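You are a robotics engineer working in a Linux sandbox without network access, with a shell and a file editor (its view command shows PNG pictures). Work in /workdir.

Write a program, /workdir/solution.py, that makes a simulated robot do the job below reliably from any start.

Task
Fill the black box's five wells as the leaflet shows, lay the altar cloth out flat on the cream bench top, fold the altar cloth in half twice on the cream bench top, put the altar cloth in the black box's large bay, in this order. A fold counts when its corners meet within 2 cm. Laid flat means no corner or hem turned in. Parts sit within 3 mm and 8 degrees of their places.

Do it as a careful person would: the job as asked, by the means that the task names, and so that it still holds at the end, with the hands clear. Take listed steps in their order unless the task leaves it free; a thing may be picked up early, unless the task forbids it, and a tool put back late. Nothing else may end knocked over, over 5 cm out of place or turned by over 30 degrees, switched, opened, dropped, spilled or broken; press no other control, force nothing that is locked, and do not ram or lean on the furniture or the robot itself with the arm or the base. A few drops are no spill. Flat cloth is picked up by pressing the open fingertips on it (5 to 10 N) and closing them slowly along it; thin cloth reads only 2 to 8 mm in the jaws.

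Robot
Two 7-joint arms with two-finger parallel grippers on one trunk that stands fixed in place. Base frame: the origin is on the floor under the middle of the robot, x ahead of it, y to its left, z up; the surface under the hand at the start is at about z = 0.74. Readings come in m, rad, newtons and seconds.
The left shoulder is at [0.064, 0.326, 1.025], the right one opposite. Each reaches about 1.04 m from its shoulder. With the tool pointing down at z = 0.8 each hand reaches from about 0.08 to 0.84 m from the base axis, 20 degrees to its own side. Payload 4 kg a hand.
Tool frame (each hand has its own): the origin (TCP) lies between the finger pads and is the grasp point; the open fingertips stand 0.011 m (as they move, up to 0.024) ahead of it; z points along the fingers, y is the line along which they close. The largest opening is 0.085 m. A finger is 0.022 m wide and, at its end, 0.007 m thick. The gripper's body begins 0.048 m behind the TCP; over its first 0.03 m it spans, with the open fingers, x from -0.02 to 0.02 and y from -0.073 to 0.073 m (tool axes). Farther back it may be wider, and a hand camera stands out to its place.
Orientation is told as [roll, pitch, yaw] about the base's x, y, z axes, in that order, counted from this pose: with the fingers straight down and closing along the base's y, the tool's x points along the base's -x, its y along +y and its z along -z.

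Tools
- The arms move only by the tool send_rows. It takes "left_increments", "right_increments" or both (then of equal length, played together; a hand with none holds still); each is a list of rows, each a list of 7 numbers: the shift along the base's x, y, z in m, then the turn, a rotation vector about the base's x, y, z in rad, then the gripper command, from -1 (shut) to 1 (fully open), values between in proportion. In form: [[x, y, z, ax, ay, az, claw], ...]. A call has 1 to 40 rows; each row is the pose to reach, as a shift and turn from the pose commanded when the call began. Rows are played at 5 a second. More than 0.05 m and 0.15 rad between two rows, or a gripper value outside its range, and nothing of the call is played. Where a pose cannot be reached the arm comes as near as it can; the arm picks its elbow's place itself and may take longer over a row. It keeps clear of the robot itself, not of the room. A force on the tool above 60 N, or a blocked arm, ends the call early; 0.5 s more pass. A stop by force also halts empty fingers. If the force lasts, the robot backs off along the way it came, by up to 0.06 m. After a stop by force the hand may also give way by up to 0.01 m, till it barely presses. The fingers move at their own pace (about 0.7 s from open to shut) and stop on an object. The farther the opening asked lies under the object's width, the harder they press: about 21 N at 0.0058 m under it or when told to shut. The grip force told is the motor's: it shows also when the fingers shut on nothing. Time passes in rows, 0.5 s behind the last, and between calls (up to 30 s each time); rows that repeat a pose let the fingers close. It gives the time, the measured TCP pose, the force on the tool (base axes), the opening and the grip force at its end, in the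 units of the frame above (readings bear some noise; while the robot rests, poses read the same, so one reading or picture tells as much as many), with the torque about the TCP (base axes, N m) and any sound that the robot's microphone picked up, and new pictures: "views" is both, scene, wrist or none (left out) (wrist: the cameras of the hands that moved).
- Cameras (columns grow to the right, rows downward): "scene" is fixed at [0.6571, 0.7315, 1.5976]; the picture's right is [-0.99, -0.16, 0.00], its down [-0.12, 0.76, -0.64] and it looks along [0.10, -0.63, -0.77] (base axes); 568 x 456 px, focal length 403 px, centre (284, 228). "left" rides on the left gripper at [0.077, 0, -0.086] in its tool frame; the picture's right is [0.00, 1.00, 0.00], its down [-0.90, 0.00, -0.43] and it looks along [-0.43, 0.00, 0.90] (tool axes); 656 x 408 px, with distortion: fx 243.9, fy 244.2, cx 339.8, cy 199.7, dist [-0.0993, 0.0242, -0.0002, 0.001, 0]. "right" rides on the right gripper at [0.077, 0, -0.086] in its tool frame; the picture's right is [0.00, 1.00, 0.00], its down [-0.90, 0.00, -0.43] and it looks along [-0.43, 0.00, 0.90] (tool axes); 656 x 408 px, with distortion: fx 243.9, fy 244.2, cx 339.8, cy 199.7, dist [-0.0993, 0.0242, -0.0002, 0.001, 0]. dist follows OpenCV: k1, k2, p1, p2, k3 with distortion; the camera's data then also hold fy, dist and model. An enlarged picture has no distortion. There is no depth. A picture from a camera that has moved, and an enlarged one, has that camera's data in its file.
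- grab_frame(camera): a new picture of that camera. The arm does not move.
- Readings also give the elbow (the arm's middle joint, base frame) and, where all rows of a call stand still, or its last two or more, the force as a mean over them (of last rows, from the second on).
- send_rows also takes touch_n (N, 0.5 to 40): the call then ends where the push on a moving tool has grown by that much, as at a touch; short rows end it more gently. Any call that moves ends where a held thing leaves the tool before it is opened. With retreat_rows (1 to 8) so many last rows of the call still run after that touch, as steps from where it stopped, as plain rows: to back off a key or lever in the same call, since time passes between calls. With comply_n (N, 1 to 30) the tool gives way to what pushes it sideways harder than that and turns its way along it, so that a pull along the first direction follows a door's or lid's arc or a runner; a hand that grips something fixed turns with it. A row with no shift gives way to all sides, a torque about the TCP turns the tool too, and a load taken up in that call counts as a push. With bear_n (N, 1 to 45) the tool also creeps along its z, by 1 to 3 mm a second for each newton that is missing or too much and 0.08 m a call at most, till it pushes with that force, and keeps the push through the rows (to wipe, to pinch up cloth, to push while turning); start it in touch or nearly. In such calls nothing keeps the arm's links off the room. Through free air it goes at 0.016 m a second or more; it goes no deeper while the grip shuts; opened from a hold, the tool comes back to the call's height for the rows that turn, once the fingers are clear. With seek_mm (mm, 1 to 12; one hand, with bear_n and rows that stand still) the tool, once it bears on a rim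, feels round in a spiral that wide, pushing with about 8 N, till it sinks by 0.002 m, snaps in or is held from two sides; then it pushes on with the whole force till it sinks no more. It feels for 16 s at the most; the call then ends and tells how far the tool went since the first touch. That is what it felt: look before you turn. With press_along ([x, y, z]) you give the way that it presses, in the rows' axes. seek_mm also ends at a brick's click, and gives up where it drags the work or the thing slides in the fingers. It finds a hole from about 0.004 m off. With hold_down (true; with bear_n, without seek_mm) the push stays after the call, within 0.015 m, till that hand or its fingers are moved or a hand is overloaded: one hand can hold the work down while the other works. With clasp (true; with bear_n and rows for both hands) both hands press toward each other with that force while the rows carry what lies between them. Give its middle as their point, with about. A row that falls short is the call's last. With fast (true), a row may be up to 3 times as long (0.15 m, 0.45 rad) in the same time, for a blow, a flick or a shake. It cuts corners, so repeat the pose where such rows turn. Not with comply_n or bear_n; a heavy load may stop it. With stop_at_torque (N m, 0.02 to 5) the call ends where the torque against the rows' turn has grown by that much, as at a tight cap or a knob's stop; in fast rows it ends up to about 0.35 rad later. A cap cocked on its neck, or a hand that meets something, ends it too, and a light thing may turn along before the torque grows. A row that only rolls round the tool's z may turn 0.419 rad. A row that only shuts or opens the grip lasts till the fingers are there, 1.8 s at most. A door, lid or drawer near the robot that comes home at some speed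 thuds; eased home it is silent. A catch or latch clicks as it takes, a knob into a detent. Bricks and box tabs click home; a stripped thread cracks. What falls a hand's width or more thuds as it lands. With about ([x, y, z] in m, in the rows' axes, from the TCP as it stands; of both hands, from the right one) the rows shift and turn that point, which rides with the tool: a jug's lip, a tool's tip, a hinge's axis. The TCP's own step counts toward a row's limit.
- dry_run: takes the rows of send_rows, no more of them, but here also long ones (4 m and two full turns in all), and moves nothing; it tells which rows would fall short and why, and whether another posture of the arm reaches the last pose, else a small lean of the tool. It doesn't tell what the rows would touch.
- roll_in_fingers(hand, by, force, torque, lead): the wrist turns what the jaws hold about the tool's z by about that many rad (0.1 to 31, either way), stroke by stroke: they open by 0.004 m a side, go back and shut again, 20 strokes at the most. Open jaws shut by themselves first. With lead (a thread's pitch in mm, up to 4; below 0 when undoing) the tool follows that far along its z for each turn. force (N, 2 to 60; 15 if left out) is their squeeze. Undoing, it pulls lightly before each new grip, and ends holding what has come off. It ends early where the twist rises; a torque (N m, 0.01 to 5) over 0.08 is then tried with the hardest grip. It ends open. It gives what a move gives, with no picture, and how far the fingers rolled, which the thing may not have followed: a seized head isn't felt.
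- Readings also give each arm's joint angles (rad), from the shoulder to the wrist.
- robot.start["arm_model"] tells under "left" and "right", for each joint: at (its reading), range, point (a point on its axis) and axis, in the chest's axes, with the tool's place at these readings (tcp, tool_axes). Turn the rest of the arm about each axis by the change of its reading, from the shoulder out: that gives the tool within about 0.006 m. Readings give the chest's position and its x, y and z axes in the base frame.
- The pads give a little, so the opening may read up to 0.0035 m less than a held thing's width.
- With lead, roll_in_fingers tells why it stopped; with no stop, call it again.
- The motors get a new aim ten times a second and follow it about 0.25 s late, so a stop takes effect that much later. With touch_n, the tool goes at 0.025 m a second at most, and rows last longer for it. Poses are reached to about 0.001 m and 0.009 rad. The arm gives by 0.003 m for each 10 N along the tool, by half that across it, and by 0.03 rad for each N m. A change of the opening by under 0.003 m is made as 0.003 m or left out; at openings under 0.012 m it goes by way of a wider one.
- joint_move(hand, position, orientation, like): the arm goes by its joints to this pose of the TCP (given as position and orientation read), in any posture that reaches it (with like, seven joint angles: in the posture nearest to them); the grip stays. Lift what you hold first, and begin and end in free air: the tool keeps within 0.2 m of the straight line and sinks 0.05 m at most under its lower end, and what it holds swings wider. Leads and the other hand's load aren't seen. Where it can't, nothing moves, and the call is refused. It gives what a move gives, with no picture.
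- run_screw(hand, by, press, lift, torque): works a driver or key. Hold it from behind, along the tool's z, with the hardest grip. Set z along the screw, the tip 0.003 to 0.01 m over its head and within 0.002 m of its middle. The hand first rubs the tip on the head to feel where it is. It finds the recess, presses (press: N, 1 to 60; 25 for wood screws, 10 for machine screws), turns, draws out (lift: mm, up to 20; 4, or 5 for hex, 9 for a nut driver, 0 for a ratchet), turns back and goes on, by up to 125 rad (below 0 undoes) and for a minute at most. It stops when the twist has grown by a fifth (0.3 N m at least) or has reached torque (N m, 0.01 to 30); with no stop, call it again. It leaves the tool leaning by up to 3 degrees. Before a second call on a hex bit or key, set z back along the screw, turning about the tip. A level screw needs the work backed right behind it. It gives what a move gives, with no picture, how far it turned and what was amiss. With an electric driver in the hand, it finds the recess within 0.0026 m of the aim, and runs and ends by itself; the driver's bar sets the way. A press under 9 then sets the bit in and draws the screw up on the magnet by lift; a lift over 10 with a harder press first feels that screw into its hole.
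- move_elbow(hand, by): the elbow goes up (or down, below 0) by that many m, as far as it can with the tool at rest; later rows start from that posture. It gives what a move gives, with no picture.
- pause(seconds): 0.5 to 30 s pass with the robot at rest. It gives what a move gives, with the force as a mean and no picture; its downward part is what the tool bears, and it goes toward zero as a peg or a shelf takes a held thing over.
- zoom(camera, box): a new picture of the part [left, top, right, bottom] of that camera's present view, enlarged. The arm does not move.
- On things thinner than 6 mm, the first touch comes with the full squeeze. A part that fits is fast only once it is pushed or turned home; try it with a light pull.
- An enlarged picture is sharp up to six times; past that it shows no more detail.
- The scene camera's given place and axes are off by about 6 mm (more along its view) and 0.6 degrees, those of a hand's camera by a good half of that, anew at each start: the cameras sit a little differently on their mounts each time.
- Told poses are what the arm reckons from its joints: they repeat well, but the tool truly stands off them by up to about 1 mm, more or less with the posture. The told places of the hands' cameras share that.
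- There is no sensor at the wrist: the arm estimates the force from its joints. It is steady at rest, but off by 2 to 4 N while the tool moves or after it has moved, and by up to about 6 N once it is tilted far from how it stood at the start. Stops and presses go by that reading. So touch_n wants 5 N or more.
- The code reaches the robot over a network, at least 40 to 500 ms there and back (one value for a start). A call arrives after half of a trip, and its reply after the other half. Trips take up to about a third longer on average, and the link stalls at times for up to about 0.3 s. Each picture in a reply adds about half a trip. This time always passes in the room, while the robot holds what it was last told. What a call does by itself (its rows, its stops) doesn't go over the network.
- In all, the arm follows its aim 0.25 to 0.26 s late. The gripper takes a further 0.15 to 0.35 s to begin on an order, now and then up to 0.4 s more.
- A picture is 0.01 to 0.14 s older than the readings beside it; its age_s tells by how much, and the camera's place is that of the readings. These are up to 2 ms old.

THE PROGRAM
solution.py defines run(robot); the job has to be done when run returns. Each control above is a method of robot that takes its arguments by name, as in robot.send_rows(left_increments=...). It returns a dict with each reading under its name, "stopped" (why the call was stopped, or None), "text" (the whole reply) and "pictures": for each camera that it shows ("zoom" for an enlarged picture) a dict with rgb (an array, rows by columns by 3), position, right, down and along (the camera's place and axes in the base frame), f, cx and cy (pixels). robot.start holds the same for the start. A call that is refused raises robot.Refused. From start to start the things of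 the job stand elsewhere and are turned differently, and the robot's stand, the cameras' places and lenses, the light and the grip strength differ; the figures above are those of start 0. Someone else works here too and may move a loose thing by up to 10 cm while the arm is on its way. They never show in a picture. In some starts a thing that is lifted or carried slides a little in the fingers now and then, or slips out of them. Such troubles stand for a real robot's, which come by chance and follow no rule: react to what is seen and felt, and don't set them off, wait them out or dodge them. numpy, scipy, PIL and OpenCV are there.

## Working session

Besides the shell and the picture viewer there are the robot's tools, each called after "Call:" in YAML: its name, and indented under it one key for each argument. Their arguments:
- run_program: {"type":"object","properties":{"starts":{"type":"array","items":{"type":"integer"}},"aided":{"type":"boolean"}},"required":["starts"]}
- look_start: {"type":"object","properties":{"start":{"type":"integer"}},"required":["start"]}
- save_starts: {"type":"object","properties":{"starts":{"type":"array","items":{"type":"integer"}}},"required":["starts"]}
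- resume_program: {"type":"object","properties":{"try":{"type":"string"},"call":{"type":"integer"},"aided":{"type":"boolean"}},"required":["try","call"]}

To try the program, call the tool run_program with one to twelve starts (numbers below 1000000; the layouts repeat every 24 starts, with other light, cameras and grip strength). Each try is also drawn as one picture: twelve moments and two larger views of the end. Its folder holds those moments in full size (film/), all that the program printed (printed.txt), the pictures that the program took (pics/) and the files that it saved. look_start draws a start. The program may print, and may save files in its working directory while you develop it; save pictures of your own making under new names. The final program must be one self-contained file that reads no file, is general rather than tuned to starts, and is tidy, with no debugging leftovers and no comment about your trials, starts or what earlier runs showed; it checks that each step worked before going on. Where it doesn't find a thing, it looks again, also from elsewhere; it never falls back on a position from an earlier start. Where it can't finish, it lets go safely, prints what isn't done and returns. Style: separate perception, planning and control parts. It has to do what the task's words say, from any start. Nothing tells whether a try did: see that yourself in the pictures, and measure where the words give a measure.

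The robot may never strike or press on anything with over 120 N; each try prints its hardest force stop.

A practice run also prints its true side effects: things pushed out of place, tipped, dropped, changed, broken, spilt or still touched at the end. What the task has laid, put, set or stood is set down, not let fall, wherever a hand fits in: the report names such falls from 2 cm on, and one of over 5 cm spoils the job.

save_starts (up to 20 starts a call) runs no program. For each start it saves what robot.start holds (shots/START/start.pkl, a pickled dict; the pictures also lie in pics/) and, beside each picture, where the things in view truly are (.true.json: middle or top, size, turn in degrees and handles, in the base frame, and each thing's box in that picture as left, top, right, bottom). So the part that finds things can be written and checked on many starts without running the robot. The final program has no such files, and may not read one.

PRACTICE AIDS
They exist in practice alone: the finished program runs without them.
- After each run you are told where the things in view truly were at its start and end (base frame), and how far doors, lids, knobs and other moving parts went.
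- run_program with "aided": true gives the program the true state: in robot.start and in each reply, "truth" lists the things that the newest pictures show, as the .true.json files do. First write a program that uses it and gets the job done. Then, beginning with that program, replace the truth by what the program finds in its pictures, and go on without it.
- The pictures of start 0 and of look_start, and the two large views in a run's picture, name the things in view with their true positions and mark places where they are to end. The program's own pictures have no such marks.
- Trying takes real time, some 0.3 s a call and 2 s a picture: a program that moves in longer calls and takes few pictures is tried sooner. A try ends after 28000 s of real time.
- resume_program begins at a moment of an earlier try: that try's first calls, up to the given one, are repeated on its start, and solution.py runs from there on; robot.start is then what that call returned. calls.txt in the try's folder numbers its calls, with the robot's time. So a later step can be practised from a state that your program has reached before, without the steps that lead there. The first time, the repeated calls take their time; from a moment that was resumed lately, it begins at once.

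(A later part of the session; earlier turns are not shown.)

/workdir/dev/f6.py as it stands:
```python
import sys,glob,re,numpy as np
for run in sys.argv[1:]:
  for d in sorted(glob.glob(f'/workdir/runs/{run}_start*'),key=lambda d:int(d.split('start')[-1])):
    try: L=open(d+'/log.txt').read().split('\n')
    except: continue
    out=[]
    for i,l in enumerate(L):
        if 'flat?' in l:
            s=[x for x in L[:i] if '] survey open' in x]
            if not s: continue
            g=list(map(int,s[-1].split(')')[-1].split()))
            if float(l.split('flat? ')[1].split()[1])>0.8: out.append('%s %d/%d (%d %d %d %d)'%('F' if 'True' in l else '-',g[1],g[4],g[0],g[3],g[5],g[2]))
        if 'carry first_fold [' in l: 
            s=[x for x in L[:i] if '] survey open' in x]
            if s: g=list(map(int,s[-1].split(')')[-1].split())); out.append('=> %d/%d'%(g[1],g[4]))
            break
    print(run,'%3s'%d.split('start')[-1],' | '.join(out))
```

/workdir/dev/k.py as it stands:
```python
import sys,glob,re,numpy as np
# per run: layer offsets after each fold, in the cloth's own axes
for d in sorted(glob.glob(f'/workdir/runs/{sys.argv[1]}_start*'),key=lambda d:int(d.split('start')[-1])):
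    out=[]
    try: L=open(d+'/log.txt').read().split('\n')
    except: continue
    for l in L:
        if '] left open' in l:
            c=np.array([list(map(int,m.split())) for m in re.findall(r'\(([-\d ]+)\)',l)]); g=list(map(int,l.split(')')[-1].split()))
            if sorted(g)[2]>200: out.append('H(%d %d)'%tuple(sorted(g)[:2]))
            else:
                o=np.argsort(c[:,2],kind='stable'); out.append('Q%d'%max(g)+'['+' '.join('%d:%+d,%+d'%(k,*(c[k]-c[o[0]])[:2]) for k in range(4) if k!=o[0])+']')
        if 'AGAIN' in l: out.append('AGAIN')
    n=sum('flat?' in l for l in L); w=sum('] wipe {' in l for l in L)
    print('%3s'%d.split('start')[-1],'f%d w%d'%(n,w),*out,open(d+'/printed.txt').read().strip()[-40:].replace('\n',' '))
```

View /workdir/tmp/a.png

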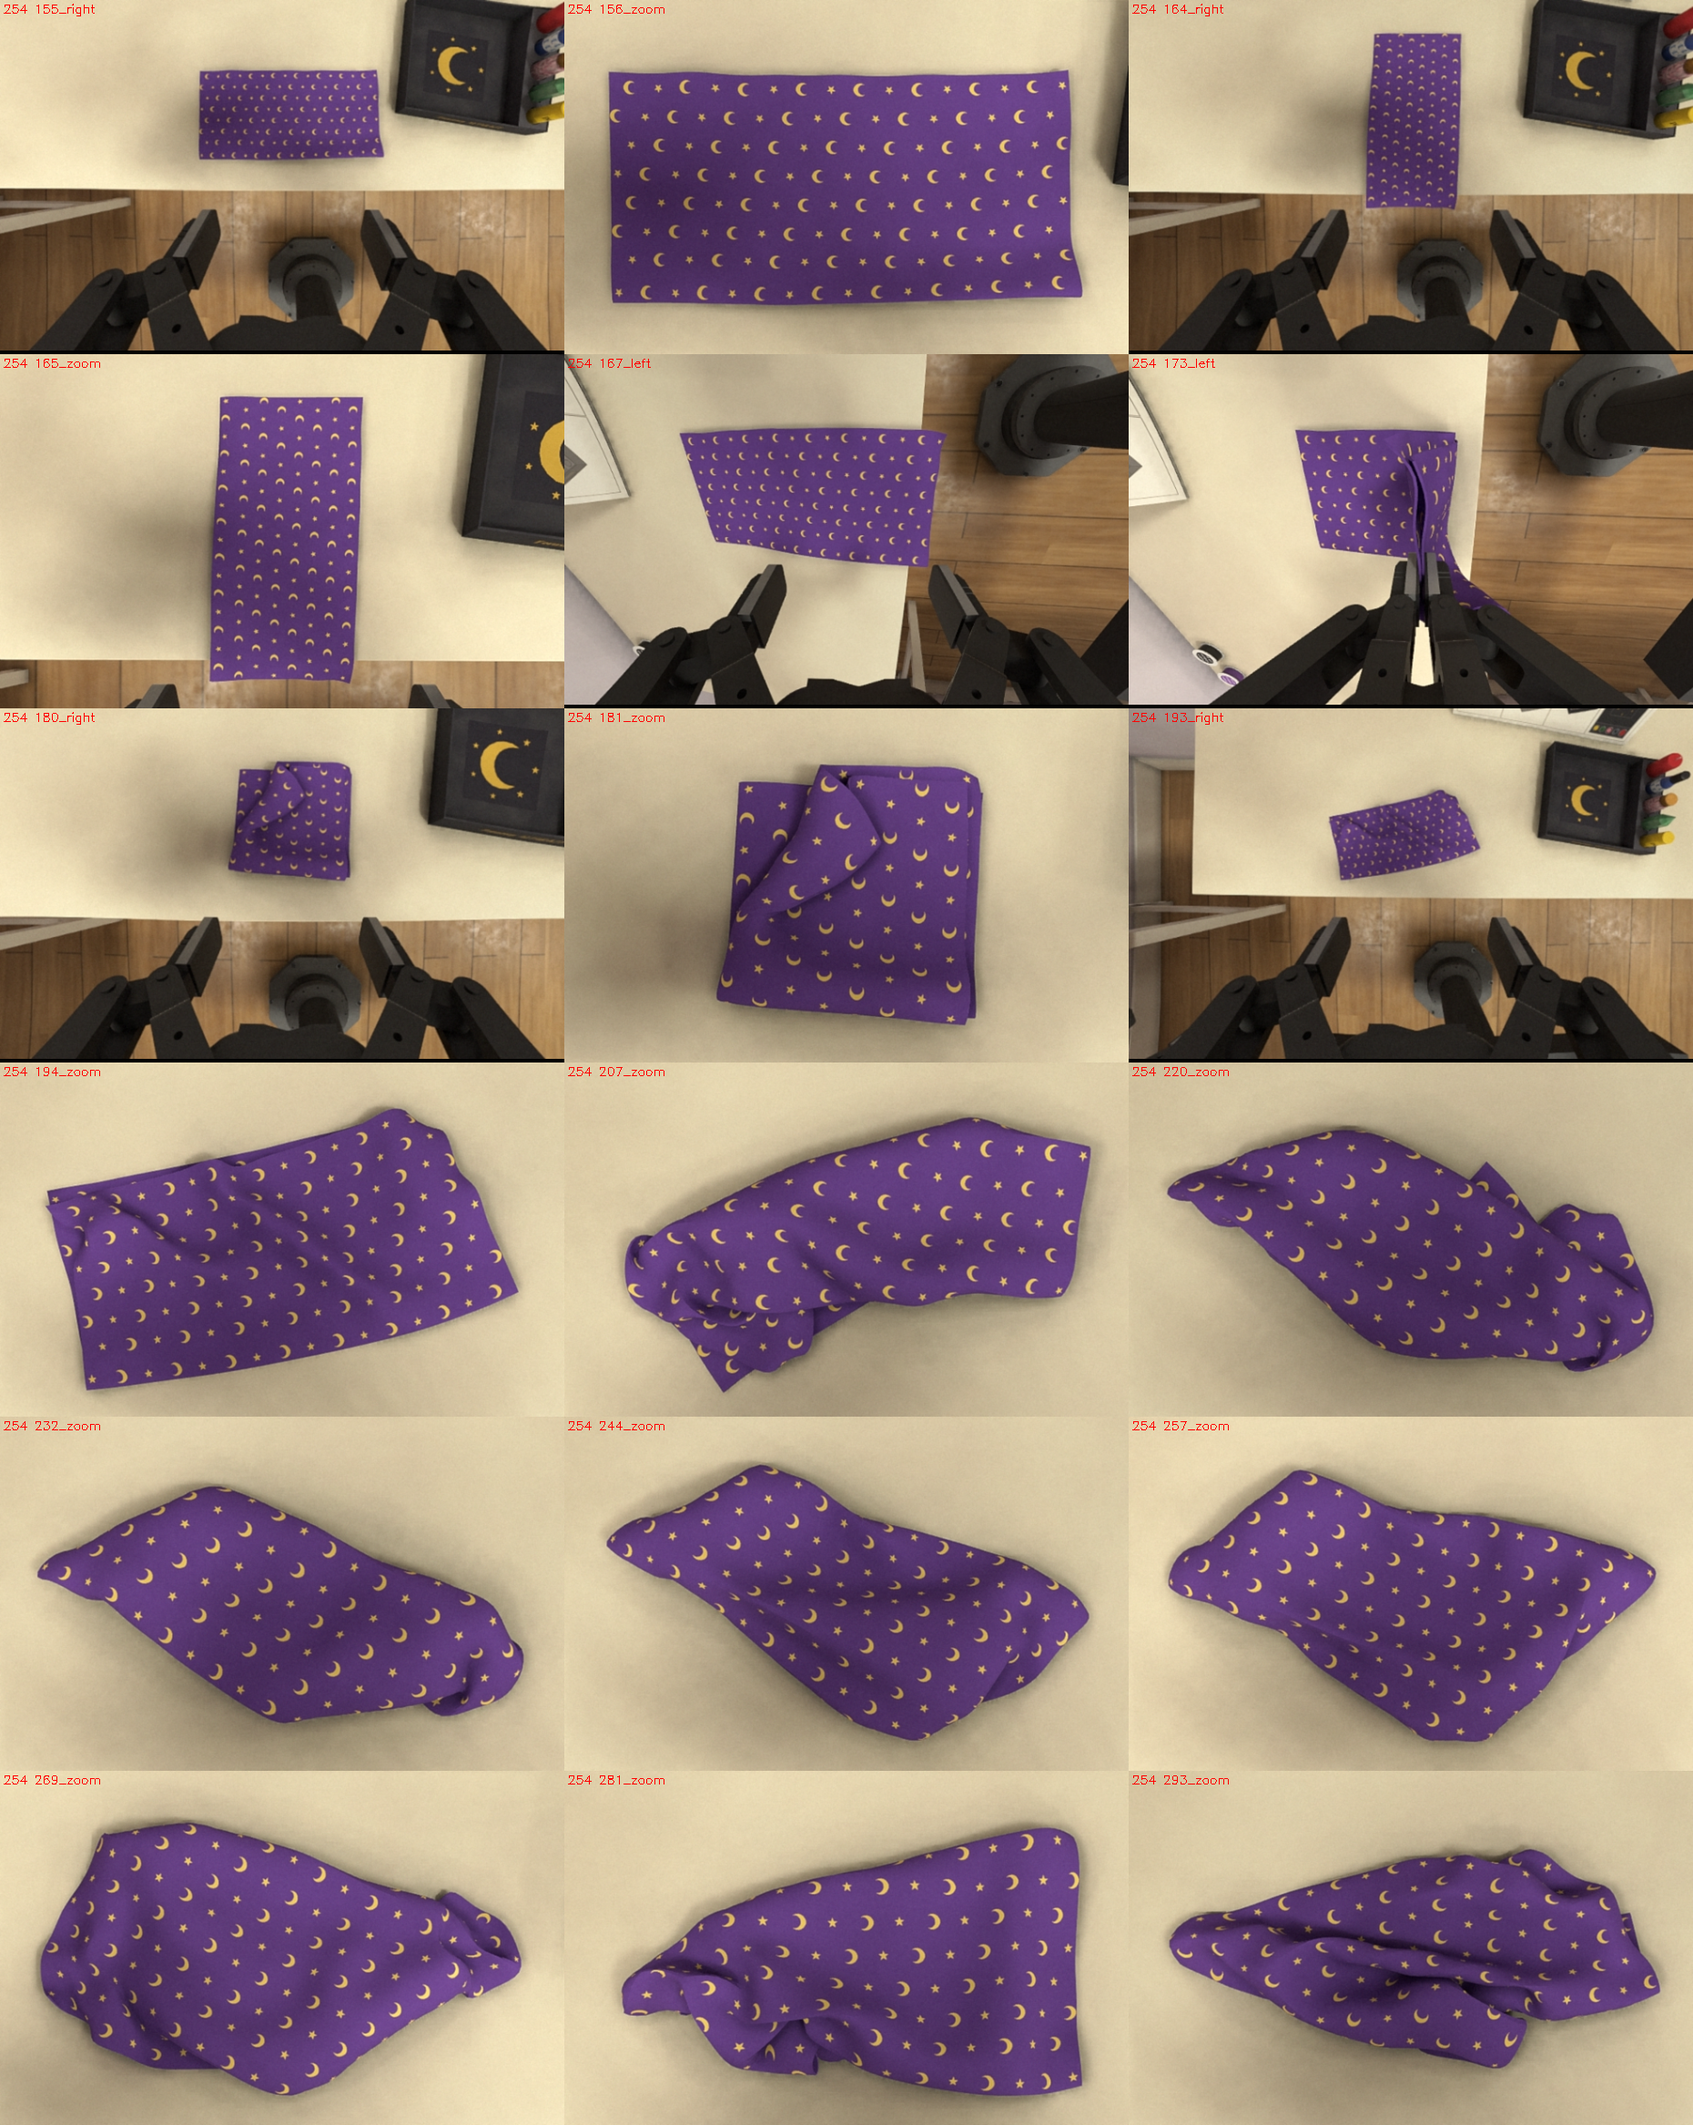

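```bash
cd /workdir; grep -l AGAIN runs/1[12][0-9]_start*/log.txt | tr '\n' ' '; echo; ls runs/1[12][0-9]_start*/log.txt | wc -l; python3 dev/k.py 123; python3 dev/f7.py 123; python3 dev/f6.py 123; sed -n '/^TIGHT/,$p' src/f2_plan_cloth.py | head -5; grep -n "def \|^class \|^[A-Z_, ]* = " src/f2_plan_cloth.py
```

```text
runs/115_start24/log.txt runs/115_start26/log.txt runs/115_start28/log.txt runs/115_start29/log.txt runs/115_start36/log.txt runs/115_start37/log.txt runs/115_start38/log.txt runs/115_start44/log.txt runs/115_start45/log.txt runs/115_start64/log.txt runs/115_start66/log.txt runs/115_start71/log.txt runs/117_start130/log.txt runs/120_start119/log.txt runs/120_start14/log.txt runs/120_start16/log.txt runs/123_start254/log.txt 
88
252 f4 w6 H(4 12) Q12[0:-12,+1 2:-5,+5 3:-9,+3] Q10[0:+1,+3 1:+4,-3 2:+5,+5] The job is done.
253 f4 w6 H(5 11) Q11[0:-8,-2 2:-7,-1 3:-5,+1] Q14[0:-1,+4 1:+1,+2 2:+0,+11] The job is done.
254 f13 w5 H(4 13) Q15[0:-11,-3 2:-8,+9 3:-12,-2] AGAIN 
255 f4 w6 H(5 10) Q11[0:-3,-4 1:+8,-3 2:+2,-4] Q10[0:-1,+3 1:+1,+0 2:+1,+7] The job is done.
256 f5 w7 H(6 11) Q16[0:-10,+7 2:-1,+2 3:-13,+7] Q11[0:+0,+0 1:+1,-8 2:+3,+0] The job is done.
257 f6 w8 H(5 10) Q13[0:-1,-4 1:+6,-1 2:+3,-3] Q11[0:+1,+4 1:+1,+1 2:+1,+7] The job is done.
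258 f4 w6 H(4 10) Q9[0:-1,-2 1:+5,+0 2:-1,-2] Q13[0:+2,+3 1:+5,+3 2:+2,+10] The job is done.
259 f4 w7 H(4 10) Q13[0:+0,-2 1:+4,+0 2:-3,-4] Q15[0:+0,+3 1:-1,+4 2:-3,+12] The job is done.
260 f5 w7 H(7 10) Q11[0:-8,+2 2:-1,+1 3:-6,+8] Q10[0:-1,+4 1:+1,+0 2:+0,+4] The job is done.
261 f0 w0 t once; fold it again; put it in the bay
262 f6 w8 H(7 10) Q13[0:-12,+4 2:-6,+0 3:-10,+8] Q10[0:+1,+3 1:+1,-4 2:+1,+4] The job is done.
263 f5 w7 H(10 14) Q16[0:-16,-2 2:-4,+1 3:-12,+9] Q11[0:-1,+11 2:+0,+5 3:+5,+6] The job is done.
123 252 |  -3, -2,+1  +9, -3,+0  +4, +2,+7  g12 |  -3, +1,+2  +3, +4,+2  -5, +5,+7  g10
123 253 |  -3, -3,+1  +5, -1,+0  -2, -2,+9  g11 |  -4, -1,+2  -2, +1,+2 -11, +1,+8  g14
123 255 |  -3, -4,+1  +8, -3,+1  +2, -4,+8  g11 |  -3, -1,+1  -0, +1,+2  -7, +0,+7  g10
123 256 |  +2, +2,+1 +14, +4,+0 +12, +5,+9  g16 |  +0, +0,+2  +7, +5,+1  -1, +3,+8  g11
123 257 |  -1, -4,+1  +6, -1,+1  +3, -3,+12  g13 |  -4, +1,+2  -1, +1,+3  -7, +2,+8  g11
123 258 |  -1, -2,+1  +5, +0,+1  -1, -2,+8  g 9 |  -3, +2,+2  -2, +5,+3 -10, +3,+8  g13
123 259 |  +0, -2,+1  +4, +0,+1  -3, -4,+11  g13 |  -3, +1,+2  -4, -0,+3 -12, -0,+8  g15
123 260 |  -2, -6,+1  +6, -7,+0  +5, -7,+7  g11 |  -4, -1,+1  +0, +1,+2  -4, +0,+9  g10
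123 262 |  -2, -4,+1 +11, -7,+0  +5, -8,+6  g13 |  -3, +1,+2  +4, +1,+2  -4, +1,+8  g10
123 263 |  -4,-11,+2 +12, -8,+0  +8, -7,+7  g16 |  -5, -6,+1  +6, -5,+0  +1, -5,+7  g11
mean [[[-1.6, -3.7, 1.1], [8.1, -2.6, 0.4], [3.3, -2.9, 8.4]], [[-3.1, -0.3, 1.7], [1.1, 1.4, 2.0], [-6.0, 0.9, 7.8]]]
sd [[[1.7, 3.3, 0.3], [3.2, 3.7, 0.5], [4.4, 3.8, 1.8]], [[1.2, 2.3, 0.5], [3.5, 2.7, 0.9], [4.1, 2.5, 0.6]]]
shift [[-1.5, 3.4, 0.6], [-7.0, 4.0, 1.6], [-9.3, 3.9, -0.6], [0.0, 0.0, 0.0]] [[1.0, 2.2, 0.7], [0.8, 2.9, 0.7], [1.6, 2.7, 1.8], [0.0, 0.0, 0.0]]
-3 12.2/14.3  12.9/17.7 | 11.3/13.7  12.7/17.3 | 11.2/15.1  13.3/17.5 | 11.8/16.2  14.1/17.9
0 13.1/16.3  11.4/15.1 | 12.6/16.5  11.4/14.7 | 12.6/17.3  12.0/14.9 | 13.2/18.2  12.8/15.4
1.5 13.8/17.6  11.0/13.9 | 13.4/17.9  10.9/13.5 | 13.5/18.7  11.5/13.7 | 14.1/19.5  12.4/14.2
3 14.7/19.1  10.7/14.0 | 14.3/19.4  10.6/14.1 | 14.6/20.1  11.3/14.7 | 15.2/20.9  12.3/15.5
5 16.1/21.1  11.0/16.0 | 15.8/21.3  11.0/16.0 | 16.1/22.0  11.8/16.6 | 16.7/22.7  12.7/17.3
123 252 F 447/435 (313 310 311 314) | F 438/448 (315 308 315 315) | => 434/442
123 253 F 446/431 (315 306 308 312) | F 438/448 (316 311 311 315) | => 434/439
123 254 F 448/435 (314 311 311 313) | F 436/448 (312 311 313 314) | => 430/443
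123 255 F 449/435 (312 312 312 313) | F 442/448 (317 313 314 315) | => 435/438
123 256 - 423/407 (316 311 235 315) | F 431/449 (314 312 308 311) | F 446/439 (315 310 310 316) | => 437/436
123 257 - 446/405 (303 278 313 313) | - 422/440 (306 288 314 312) | - 447/437 (315 304 315 316) | F 443/448 (318 313 314 315) | => 437/440
123 258 F 449/434 (312 313 313 311) | F 441/448 (315 314 314 314) | => 437/438
123 259 F 448/433 (313 311 311 312) | F 441/448 (316 315 313 313) | => 436/438
123 260 - 446/433 (310 308 313 313) | F 439/448 (315 312 314 313) | F 448/441 (315 312 315 316) | => 440/436
123 261 
123 262 - 442/375 (292 254 313 303) | F 422/445 (306 298 311 311) | F 447/433 (311 309 312 313) | => 438/436
123 263 - 445/422 (307 293 314 313) | F 437/448 (312 309 315 316) | F 449/439 (312 313 315 316) | => 441/437
TIGHT, ROOMY = 0.004, 0.012  # reach to spare for a move to be made now, and for one that is only foreseen
OVER_CLOTH, ARMS_BERTH = 0.85, 0.04
CORNER_INSET, CORNER_LEAN = 0.035, 0.35
WIPE_OPEN, WIPE_INSET, WIPE_BEYOND, WIPE_LEANS = 0.013, 0.028, 0.003, (0.25, 0.38, 0.5, 0.65, 0.8)

7:TOUCH_Z = 0.765     # of the TCP when the fingertips stand on the bench
8:HELD_BELOW = 0.018  # from the TCP down to the pinched cloth
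9:TIGHT, ROOMY = 0.004, 0.012  # reach to spare for a move to be made now, and for one that is only foreseen
10:OVER_CLOTH, ARMS_BERTH = 0.85, 0.04
11:CORNER_INSET, CORNER_LEAN = 0.035, 0.35
12:WIPE_OPEN, WIPE_INSET, WIPE_BEYOND, WIPE_LEANS = 0.013, 0.028, 0.003, (0.25, 0.38, 0.5, 0.65, 0.8)
16:class Sweep:
27:HANG = Sweep((0.0, 1.0), ((0.42, 1.2, 0.3, 1.1), (0.4, 1.165, 0.3, 1.1), (0.35, 1.14, 0.3, 1.1), (0.2, 0.99, 0.3, 0.8),
29:SPREAD = Sweep((0.0, 0.95), ((0.32, 1.075, 0.5, 1.0), (0.31, 1.05, 0.5, 1.0), (0.27, 1.033, 0.5, 1.0), (0.16, 0.925, 0.4, 0.8),
31:UNFURL = Sweep((0.0, 0.95), ((0.27, 1.02, 0.3, 1.0), (0.26, 0.985, 0.3, 1.0), (0.22, 0.965, 0.3, 1.0), (0.14, 0.895, 0.25, 0.8),
36:class Flap:
43:HEM = Flap((([0, 1], [3, 2]), ([1, 2], [0, 3]), ([2, 3], [1, 0]), ([3, 0], [2, 1])), 0.022, 0.007)
44:SHORT_END = Flap((([2, 1], [3, 0]), ([3, 0], [2, 1])), 0.022, 0.007)
45:OPEN_CORNER = Flap((([0], [2]),), 0.038, 0.009)
49:class Lay:
58:ONE_LAYER = Lay(0.0, 0.05, ((-0.52, 0.6, 0.35, 0.7), (0.03, 0.92, 0.2, 0.4), (0.58, 0.575, 0.1, 0.2)),
60:TWO_LAYERS = Lay(0.002, 0.04, ((-0.52, 0.6, 0.35, 0.7), (0.03, 0.92, 0.15, 0.35), (0.6, 0.575, -0.05, 0.05)),
62:DRAWS = 0.06, 0.085, 0.11
63:SLACKS = 0.0, 0.3, 0.55, 0.62, 0.7, 0.85
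64:STUB = 0.017   # the held cloth runs straight on for this far beyond the fingertips
65:SHORT = 0.031  # it is set down this short of the far end; let go, the flap falls on to there
66:EDGE_TILT, EDGE_OPEN, EDGE_GAP, EDGE_DIP = 1.0, 0.07, 0.004, 0.043
67:HEM_SEAT, END_SEAT = 0.13, 0.072         # from the middle of a hem to each hand; from a half's open corner to the hand
68:HEM_PULL = 0.005                         # each hand draws the hem outward by this much
69:SLIDE_LAG, SLIDE_LAG_TURN = 0.003, 0.03  # of the cloth behind the fingertips that slide it
70:HALF_Z, QUARTER_Z = BENCH_Z + 0.005, BENCH_Z + 0.008
74:class Slide:
82:class Carry:
93:    def along(cls, routes, lifts, opening, patch):
98:    def onto(self, patch):
106:def tipped(way, angle):
111:def by_tips(point, way, tilt, side, splay=0.0, opening=0.0):
118:def tips_route(hand, stations, side, splay, margin, stub=0.0, **limits):
131:def hands_apart(poses, berth=0.015):
148:class Pinch:
154:    def pose(self, z=TOUCH_Z):
158:def pinches_along(hand, point, ridge, leans, margin):
165:class Hold:
170:    def poses(self, line, z, tilt, slack, margin):
184:    def route(self, goal, sweep, margin):
201:class Stretch:
207:    def hold(self, pinches, corners, width):
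218:BY_EDGE, BY_DIAGONAL = Stretch(0.245, PI / 4, SPREAD), Stretch(0.375, PI / 2, UNFURL)
221:def footprint(goal, sweep, trail=None):
227:def handholds(outline, attempt):
235:class Layout:
238:    def __init__(self, bench, box, box_hand, usual, berth=ARMS_BERTH, slack=0.0):
244:    def leans(self, best, others):
247:    def side_by_side(self, poses):
252:    def is_free(self, quad, border=0.01, gap=0.04):
260:    def is_clear(self, point):
265:    def goals(self, sweep):
278:    def lay(self, hold, sweep):
287:    def landing(self, point):
294:    def corner_pinches(self, hand, corner):
299:    def stretch(self, stretch, first, second):
312:    def by_edge(self, outline, attempt):
324:    def by_diagonal(self, outline):
330:    def by_corner(self, corners):
341:    def wipe(self, hand, corner, goal, least_lean=0.0):
352:    def wipes(self, moves):
368:    def draw_out(self, outline):
381:    def squares(self, near=0.0):
388:    def square_up(self, outline):
404:    def straighten(self, outline):
410:    def slide(self, quad, middle, swing, margin):
428:    def placing(self, quad, flap, ends, left):
433:    def slide_out(self, quad, flap, then, margin):
446:    def foldable(self, left, margin):
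453:    def slide_flat(self, quad, margin):
455:        def seat(cloth, k, beyond):
472:    def slide_half(self, quad, margin):
475:    def slide_quarter(self, quad, margin):
478:    def nearest_end(self, quad, flap):
481:    def lip(self, flap, tip, back, splay=0.0):
488:    def room(self, point, splay):
492:    def edge_grip(self, hand, lip, side, splay, margin):
502:    def double(self, hand, flap, tip, back, lay, draw, margin, splay=0.0, pull=0.0):
516:    def first_fold(self, quad, margin):
534:    def second_fold(self, quad, margin):
547:    def stow(self, quad, margin):
565:def pressing(point, facing, lean):
570:def turns_freely(hand, before, after):
```

```bash
cd /workdir; sed -n '395,572p' src/f2_plan_cloth.py; sed -n '1,150p' src/f2_plan_cloth.py
```

```text
            outward = (square - square.mean(0)) / span(square[0], square.mean(0))
            ways = np.linalg.norm(square - points, axis=1)
            gains = ((square - points) * outward).sum(1) + 0.3 * ways
            order = np.argsort(-ways if np.sort(ways)[-2] > 0.1 else -gains - 100 * (gains + np.roll(gains, 2)))
            return self.wipes([(corners[k], Corner(square[k] + WIPE_BEYOND * outward[k], bearing(-outward[k]), 1.0)) for k in order])
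        return None

    # ---- folding

    def straighten(self, outline):
        """The wipe that draws a kink out of the stack by its far corner, or None."""
        tip = max(outline.points[list(outline.farthest)], key=lambda point: self.bench.local(point)[0])
        inward = bearing(outline.middle - tip)
        return self.wipes([(Corner(tip, inward, 1.0), Corner(tip - 0.06 * heading(inward), inward, 1.0))])

    def slide(self, quad, middle, swing, margin):
        """The poses {hand: poses} that slide the stack under the fingertips to this place and turn it so far; or None."""
        start, left = quad.mean(0), self.bench.local(middle)[1]
        pivots = [(start + middle) / 2] * int(abs(swing) < 0.3)
        pivots += [self.bench.point(span(quad[0], start), left + shift, BENCH_Z) for shift in (0, 0.04, -0.04, 0.08, -0.08)]
        shares = np.r_[0, np.linspace(0.15, 1, 1 + int(abs(swing) / 0.4)), 1] * (swing + SLIDE_LAG_TURN * np.tanh(10 * swing))
        for leans, pivot in itertools.product(((0.0,), (0.0, 0.15, -0.15, 0.3, -0.3, 0.45)), pivots):
            points = [start, *[pivot] * (len(shares) - 2), middle + SLIDE_LAG * unit(at_height(middle - pivot, 0) + 1e-9)]
            if not all(self.is_free(moved(quad, *station), -0.06, 0.02) for station in list(zip(points, shares))[1:]):
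                continue
            for hand, aside in itertools.product(sorted(HANDS, key=lambda hand: span(pivot, SHOULDER[hand])), (0, 0.5, -0.5)):
                facing = bearing(pivot - SHOULDER[hand]) - 0.25 * OUTWARD[hand] - swing / 2 + aside
                poses = [next((pose for pose in (pressing(point, facing + share, lean) for lean in leans)
                               if reaches(hand, *pose, margin)), None) for point, share in zip(points, shares)]
                if all(poses):
                    return {hand: poses}
        return None

    def placing(self, quad, flap, ends, left):
        """The middle and the turn with which the cloth's flap overhangs at this place along the edge."""
        tip, back = (quad[corners].mean(0) for corners in ends)
        return self.bench.point(span(tip, back) / 2 - flap.length - EDGE_GAP, left, BENCH_Z), wrap(self.bench.yaw - bearing(back - tip))

    def slide_out(self, quad, flap, then, margin):
        """The slide that makes the flap overhang where the step `then` can follow, or None."""
        here = self.bench.local(quad.mean(0))[1]
        options = itertools.product(range(len(flap.ends)), np.r_[here, np.arange(-0.6, 0.61, 0.02)])
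        for end, left in sorted(options, key=lambda option: abs(option[1] - here) + 2 * option[0]):
            middle, swing = self.placing(quad, flap, flap.ends[end], left)
            patch = moved(quad, middle, swing)
            if self.is_free(patch, -0.06, 0.025) and then(self, patch, margin + 0.008):
                strokes = self.slide(quad, middle, swing, margin)
                if strokes:
                    return Slide(strokes, EDGE_OPEN, patch)
        return None

    def foldable(self, left, margin):
        """The flat cloth's square with a hem overhanging at this place along the edge, in a list if it can be folded there."""
        near, half = -HEM.length - EDGE_GAP, LAID_SIDE / 2
        square = np.array([self.bench.point(near + ahead, left + side, BENCH_Z + 0.002)
                           for ahead, side in ((0, half), (0, -half), (LAID_SIDE, -half), (LAID_SIDE, half))])
        return [square] if self.is_free(square, -0.06, 0.025) and self.first_fold(square, margin + 0.008) else []

    def slide_flat(self, quad, margin):
        """The slide that makes a hem overhang, or None. One layer would buckle if pushed, so it is drawn by two corners."""
        def seat(cloth, k, beyond):
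            inward = bearing(cloth.mean(0) - cloth[k])
            return Corner(cloth[k] + 0.035 * (k < 2) * heading(self.bench.yaw) - beyond * heading(inward), inward, 1.0)

        near, far = self.nearest_end(quad, HEM)
        quad = quad[near + far[::-1]]
        if abs(wrap(bearing(quad[1] - quad[0]) + PI / 2 - self.bench.yaw)) > 0.2:
            return None
        leading = [3, 2] if max(self.room(tip, 0.0) for tip in quad[:2]) > HEM.length + HEM.play else [0, 1]
        left = self.bench.local(np.delete(quad, leading, 0).mean(0))[1]
        for shift in sorted(np.arange(-0.048, 0.05, 0.006), key=abs):
            for square in self.foldable(left + shift, margin):
                strokes = self.wipes([(seat(quad, k, 0.0), seat(square, k, 0.002)) for k in leading])
                if strokes and len(strokes) == 2:
                    return Slide(strokes, WIPE_OPEN, square)
        return None

    def slide_half(self, quad, margin):
        return self.slide_out(quad, SHORT_END, Layout.second_fold, margin)

    def slide_quarter(self, quad, margin):
        return self.slide_out(quad, OPEN_CORNER, Layout.stow, margin)

    def nearest_end(self, quad, flap):
        return min(flap.ends, key=lambda ends: self.bench.local(quad[ends[0]].mean(0))[0])

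    def lip(self, flap, tip, back, splay=0.0):
        """If the cloth from `back` to `tip` overhangs as the flap should: a frame where the fingertips meet on it."""
        way = bearing(back - tip)
        if abs(wrap(way - self.bench.yaw)) > 0.12 or abs(self.room(tip, 0.0) - flap.length) > flap.play:
            return None
        return Frame(at_height(tip + self.room(tip, splay) * heading(way), BENCH_Z + 0.002), way)

    def room(self, point, splay):
        """How far a fingertip can go on from this point toward the bench's edge."""
        return -self.bench.local(point)[0] - EDGE_GAP - 0.011 * abs(np.sin(splay))

    def edge_grip(self, hand, lip, side, splay, margin):
        """The poses that bring the lower finger in under the drooping flap, raise it and shut the jaws; or None."""
        grip = []
        for ahead, rise, opening in ((-0.033, 0.02, EDGE_OPEN), (-0.033, -EDGE_DIP, EDGE_OPEN),
                                     (0, -EDGE_DIP, EDGE_OPEN), (0, 0, EDGE_OPEN), (0, 0.003, 0.0)):
            grip.append(by_tips(lip.point(ahead, 0, lip.origin[2] + rise), lip.yaw, EDGE_TILT, side, splay, opening))
            if spare_reach(hand, *grip[-1]) <= margin:
                return None
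        return grip

    def double(self, hand, flap, tip, back, lay, draw, margin, splay=0.0, pull=0.0):
        """One hand's poses that take the overhanging tip, pull it outward by `pull`, draw the cloth nearer by `draw`,
        lay the tip on the point `back` and draw away; or None."""
        lip, side, slack = self.lip(flap, tip, back, splay), -OUTWARD[hand], self.slack * (flap is HEM)
        if not lip:
            return None
        crease, arm = span(lip.origin, back) - CLOTH_SIDE / 2 - draw, CLOTH_SIDE / 2 - span(tip, lip.origin)
        arc = [(STUB - draw, 0.02, 0.35, 0.35)] + [(crease + ahead * arm, rise * arm, *tilts) for ahead, rise, *tilts in lay.arc]
        arc += [(crease + CLOTH_SIDE / 2 - SHORT + ahead, rise, least - 0.7 * slack, most) for ahead, rise, least, most in lay.ending]
        stations = [(lip.point(ahead, -side * pull, back[2] + rise), lip.yaw, least, most + slack) for ahead, rise, least, most in arc]
        grip = self.edge_grip(hand, lip, side, splay, margin)
        route = grip and tips_route(hand, stations, side, splay, margin, STUB)
        return route and grip + route

    def first_fold(self, quad, margin):
        """The carry that lays the overhanging hem on the opposite one, or None. The crease joins the patch's first two corners."""
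        hem, back = (quad[corners] for corners in self.nearest_end(quad, HEM))
        splays = self.leans((0.0, 0.1, 0.2, 0.3), (0.38, 0.45, 0.52, -0.15, -0.3))
        for draw in DRAWS[-1:] if self.slack else DRAWS:
            routes = {}
            for hand in HANDS:
                seats = [side.mean(0) + (OUTWARD[hand] * HEM_SEAT + aside) * unit(side[0] - side[1])
                         for side, aside in ((hem, 0.0), (back, ONE_LAYER.aside))]
                options = (self.double(hand, HEM, *seats, ONE_LAYER, draw, margin, OUTWARD[hand] * splay, HEM_PULL) for splay in splays)
                routes[hand] = next(filter(None, options), None)
                if not routes[hand]:
                    break
            if all(routes.values()) and span(*(at - WRIST_TO_TCP * axes[:, 2] for (at, axes), *_ in routes.values())) > 0.14:
                patch = np.vstack([(hem + back) / 2, back[::-1]]) - draw * unit(back.mean(0) - hem.mean(0))
                return Carry.along(routes, 3, ONE_LAYER.opening, patch + (HALF_Z - patch[0, 2]) * UP)
        return None

    def second_fold(self, quad, margin):
        """The carry that lays the half's overhanging end on its other one, or None. All layers end at the patch's first corner."""
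        near, far = self.nearest_end(quad, SHORT_END)
        tip, back = (quad[k] + (END_SEAT - aside) * unit(quad[creased] - quad[k])
                     for (k, creased), aside in ((near, 0.0), (far, TWO_LAYERS.aside)))
        creased = (quad[[1, 3]] + quad[[0, 2]]) / 2
        patch = np.array([quad[3], quad[0], *creased] if 3 in far else [quad[2], *creased[::-1], quad[1]])
        for draw, hand in itertools.product(DRAWS, sorted(HANDS, key=lambda hand: span(tip, SHOULDER[hand]))):
            route = self.double(hand, SHORT_END, tip, back, TWO_LAYERS, draw, margin)
            if route:
                return Carry.along({hand: route}, 3, TWO_LAYERS.opening, patch + (QUARTER_Z - patch[0, 2]) * UP - draw * unit(back - tip))
        return None

    def stow(self, quad, margin):
        """The carry that takes the quarter by its first corner and trails it across the bay toward the wells; or None."""
        hand, lip = self.box_hand, self.lip(OPEN_CORNER, quad[0], quad[2])
        if not lip:
            return None
        side = max((1, -1), key=lambda side: np.cos(self.box.yaw + side * 0.75 * PI - self.bench.yaw))
        bay = Frame(self.box.origin, self.box.yaw + side * 0.75 * PI)
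        stations = [(lip.point(0.05, 0, 0.847), lip.yaw, 0.75, 0.9), (lip.point(0.11, 0, 0.98), lip.yaw, 0.45, 0.8)]
        stations += [(bay.point(ahead, 0, z), bay.yaw, tilt, tilt + slack) for ahead, z, tilt, slack in (
            (0.07, 0.98, 0.45, 0.45), (0.1, 0.93, 0.45, 0.45), (0.084, 0.908, 0.45, 0.4), (0.036, 0.86, 0.45, 0.3),
            (-0.012, 0.806, 0.4, 0.2), (-0.053, 0.764, 0.3, 0.1))]
        grip, route = self.edge_grip(hand, lip, side, 0.0, margin), tips_route(hand, stations, side, 0.0, margin, most_twist=2.95)
        if not (grip and route):
            return None
        leave = [(route[-1][0] + rise * UP, route[-1][1]) for rise in (0.008, 0.07)]
        return Carry.along({hand: grip + route + leave}, 3, 0.025, moved(quad + 0.005 * UP, bay.origin, bay.yaw - lip.yaw))


def pressing(point, facing, lean):
    """The pose whose wide open fingertips stand on either side of the point."""
    return at_height(point - 0.017 * np.sin(lean) * heading(facing), TOUCH_Z), tool(facing, lean)


def turns_freely(hand, before, after):
    """Whether the wrist gets from one pinch's facing to the other's the short way round."""
    return abs(free_facing(hand, *before.pose(), before.facing) - free_facing(hand, *after.pose(), after.facing)) < PI


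# ======================================================================================
# Planning: the cloth
# ======================================================================================

TOUCH_Z = 0.765     # of the TCP when the fingertips stand on the bench
HELD_BELOW = 0.018  # from the TCP down to the pinched cloth
TIGHT, ROOMY = 0.004, 0.012  # reach to spare for a move to be made now, and for one that is only foreseen
OVER_CLOTH, ARMS_BERTH = 0.85, 0.04
CORNER_INSET, CORNER_LEAN = 0.035, 0.35
WIPE_OPEN, WIPE_INSET, WIPE_BEYOND, WIPE_LEANS = 0.013, 0.028, 0.003, (0.25, 0.38, 0.5, 0.65, 0.8)


@dataclass(frozen=True)
class Sweep:
    """How held cloth is lifted and laid down again."""
    lift: tuple       # the held line's shift toward the trailing side, and its height, before it travels
    waypoints: tuple  # its distance from where it ends, its height, the hands' tilt, and their further swing for reach
    lead: float       # the laid cloth reaches from this far before the held line
    trail: float      # to this far behind it
    width: float
    border: float     # bench left free before it


# Just after the hem has met the bench the way down is shallow, so that the hem trails and is not turned under.
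HANG = Sweep((0.0, 1.0), ((0.42, 1.2, 0.3, 1.1), (0.4, 1.165, 0.3, 1.1), (0.35, 1.14, 0.3, 1.1), (0.2, 0.99, 0.3, 0.8),
                          (0.05, 0.82, 0.15, 0.5), (0.0, 0.773, 0.0, 0.5)), 0.03, 0.39, 0.22, 0.05)
SPREAD = Sweep((0.0, 0.95), ((0.32, 1.075, 0.5, 1.0), (0.31, 1.05, 0.5, 1.0), (0.27, 1.033, 0.5, 1.0), (0.16, 0.925, 0.4, 0.8),
                             (0.05, 0.808, 0.15, 0.4), (0.0, 0.771, 0.0, 0.3)), 0.025, 0.291, 0.316, 0.025)
UNFURL = Sweep((0.0, 0.95), ((0.27, 1.02, 0.3, 1.0), (0.26, 0.985, 0.3, 1.0), (0.22, 0.965, 0.3, 1.0), (0.14, 0.895, 0.25, 0.8),
                             (0.05, 0.805, 0.1, 0.5), (0.0, 0.772, 0.0, 0.4)), 0.02, 0.22, 0.44, 0.02)


@dataclass(frozen=True)
class Flap:
    """A part of the cloth that is slid out over the bench's edge, to be taken by its faces."""
    ends: tuple    # choices of the corners round the flap, with those opposite; the best first
    length: float  # of the cloth between the jaws
    play: float    # by which that may be off


HEM = Flap((([0, 1], [3, 2]), ([1, 2], [0, 3]), ([2, 3], [1, 0]), ([3, 0], [2, 1])), 0.022, 0.007)
SHORT_END = Flap((([2, 1], [3, 0]), ([3, 0], [2, 1])), 0.022, 0.007)
OPEN_CORNER = Flap((([0], [2]),), 0.038, 0.009)


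@dataclass(frozen=True)
class Lay:
    """How a flap is laid on the rest of the cloth."""
    aside: float    # the flap is laid this far to one side, since the next step shifts it back
    opening: float
    arc: tuple      # its place ahead of and above the crease, as shares of its length, with the least and greatest tilt
    ending: tuple   # the advance, height and tilts where the fingers let go, and as they draw away


# A long hem that leans back between the jaws would fall back when it is let go, so for it they end upright.
ONE_LAYER = Lay(0.0, 0.05, ((-0.52, 0.6, 0.35, 0.7), (0.03, 0.92, 0.2, 0.4), (0.58, 0.575, 0.1, 0.2)),
                ((-0.0015, 0.014, 0.0, 0.0), (0.0325, 0.022, 0.0, 0.2), (0.0385, 0.064, 0.1, 0.3)))
TWO_LAYERS = Lay(0.002, 0.04, ((-0.52, 0.6, 0.35, 0.7), (0.03, 0.92, 0.15, 0.35), (0.6, 0.575, -0.05, 0.05)),
                 ((0.005, 0.014, -0.05, -0.05), (0.025, 0.022, -0.05, 0.2), (0.035, 0.064, 0.05, 0.35)))
DRAWS = 0.06, 0.085, 0.11
SLACKS = 0.0, 0.3, 0.55, 0.62, 0.7, 0.85
STUB = 0.017   # the held cloth runs straight on for this far beyond the fingertips
SHORT = 0.031  # it is set down this short of the far end; let go, the flap falls on to there
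EDGE_TILT, EDGE_OPEN, EDGE_GAP, EDGE_DIP = 1.0, 0.07, 0.004, 0.043
HEM_SEAT, END_SEAT = 0.13, 0.072         # from the middle of a hem to each hand; from a half's open corner to the hand
HEM_PULL = 0.005                         # each hand draws the hem outward by this much
SLIDE_LAG, SLIDE_LAG_TURN = 0.003, 0.03  # of the cloth behind the fingertips that slide it
HALF_Z, QUARTER_Z = BENCH_Z + 0.005, BENCH_Z + 0.008


@dataclass
class Slide:
    """The poses {hand: poses} of fingertips that press on the cloth with this opening, and where it then lies."""
    strokes: dict
    opening: float
    patch: np.ndarray


@dataclass
class Carry:
    """The poses {hand: pose} for taking a flap, lifting it, laying it down and drawing away with this opening;
    and where the cloth then lies."""
    grip: list
    lift: list
    lay: list
    leave: list
    opening: float
    patch: np.ndarray

    @classmethod
    def along(cls, routes, lifts, opening, patch):
        """From each hand's poses: five for the grip, so many for the lift, the rest but two for laying down."""
        poses = [dict(zip(routes, together)) for together in zip(*routes.values())]
        return cls(poses[:5], poses[5:5 + lifts], poses[5 + lifts:-2], poses[-2:], opening, patch)

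    def onto(self, patch):
        """The same carry, laid down on a patch that lies a little elsewhere."""
        swing = turn((bearing(patch[1] - patch[0]) - bearing(self.patch[1] - self.patch[0])) * UP)
        lay, leave = ([{hand: (patch[0] + swing @ (at - self.patch[0]), swing @ axes) for hand, (at, axes) in poses.items()}
                       for poses in route] for route in (self.lay, self.leave))
        return Carry(self.grip, self.lift, lay, leave, self.opening, patch)


def tipped(way, angle):
    """The turn that swings downward fingers toward this bearing."""
    return turn(-angle * heading(way + PI / 2))


def by_tips(point, way, tilt, side, splay=0.0, opening=0.0):
    """The pose with the lower fingertip at the point. The fingers tilt toward `way` and close in that upright plane,
    unless they have taken the flap turned aside by `splay`."""
    axes = tipped(way, tilt - EDGE_TILT) @ tipped(way + splay, EDGE_TILT) @ tool(way + splay + side * PI / 2)
    return point + opening / 2 * np.sign(axes[2, 1]) * axes[:, 1] - (0.024 - 1.6 * opening ** 2) * axes[:, 2], axes


def tips_route(hand, stations, side, splay, margin, stub=0.0, **limits):
    """The poses for these stations (point, way, least tilt, greatest tilt), or None if one is out of reach.
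    The fingertips stay behind the points by what the stub of cloth before them makes up."""
    route = []
    for point, way, least, most in reversed(stations):
        poses = (by_tips(point - stub * np.sin(tilt) * heading(way), way, tilt, side, splay)
                 for tilt in np.arange(least, most + 0.01, 0.05))
        route.insert(0, next((pose for pose in poses if spare_reach(hand, *pose, **limits) > margin), None))
        if not route[0]:
            return None
    return route


def hands_apart(poses, berth=0.015):
    """Whether the two arms with their hands and cameras keep this far from each other, uncrossed."""
    if len(poses) < 2:
        return True
    balls = []
    for hand in HANDS:
        at, axes = poses[hand]
        wrist = at - WRIST_TO_TCP * axes[:, 2]
        elbow = wrist - FOREARM * forearm_way(wrist - SHOULDER[hand])
        balls.append(np.vstack([np.linspace(wrist, elbow, 6), np.linspace(elbow, SHOULDER[hand], 7)[1:3],
                                at - np.outer((0.05, 0.12, 0.18, 0.24), axes[:, 2]), at + axes @ CAMERA_SEAT]))
    radii = np.array([0.053] * 8 + [0.04, 0.042, 0.048, 0.048, 0.03])
    gaps = np.linalg.norm(balls[0][:, None] - balls[1], axis=-1) - radii[:, None] - radii
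    return gaps.min() > berth and balls[0][0, 1] > balls[1][0, 1] - 0.04


@dataclass
class Pinch:
    """Where the fingers gather a ridge of cloth, the bearing of the ridge on the camera's side and the lean along it."""
    point: np.ndarray
```

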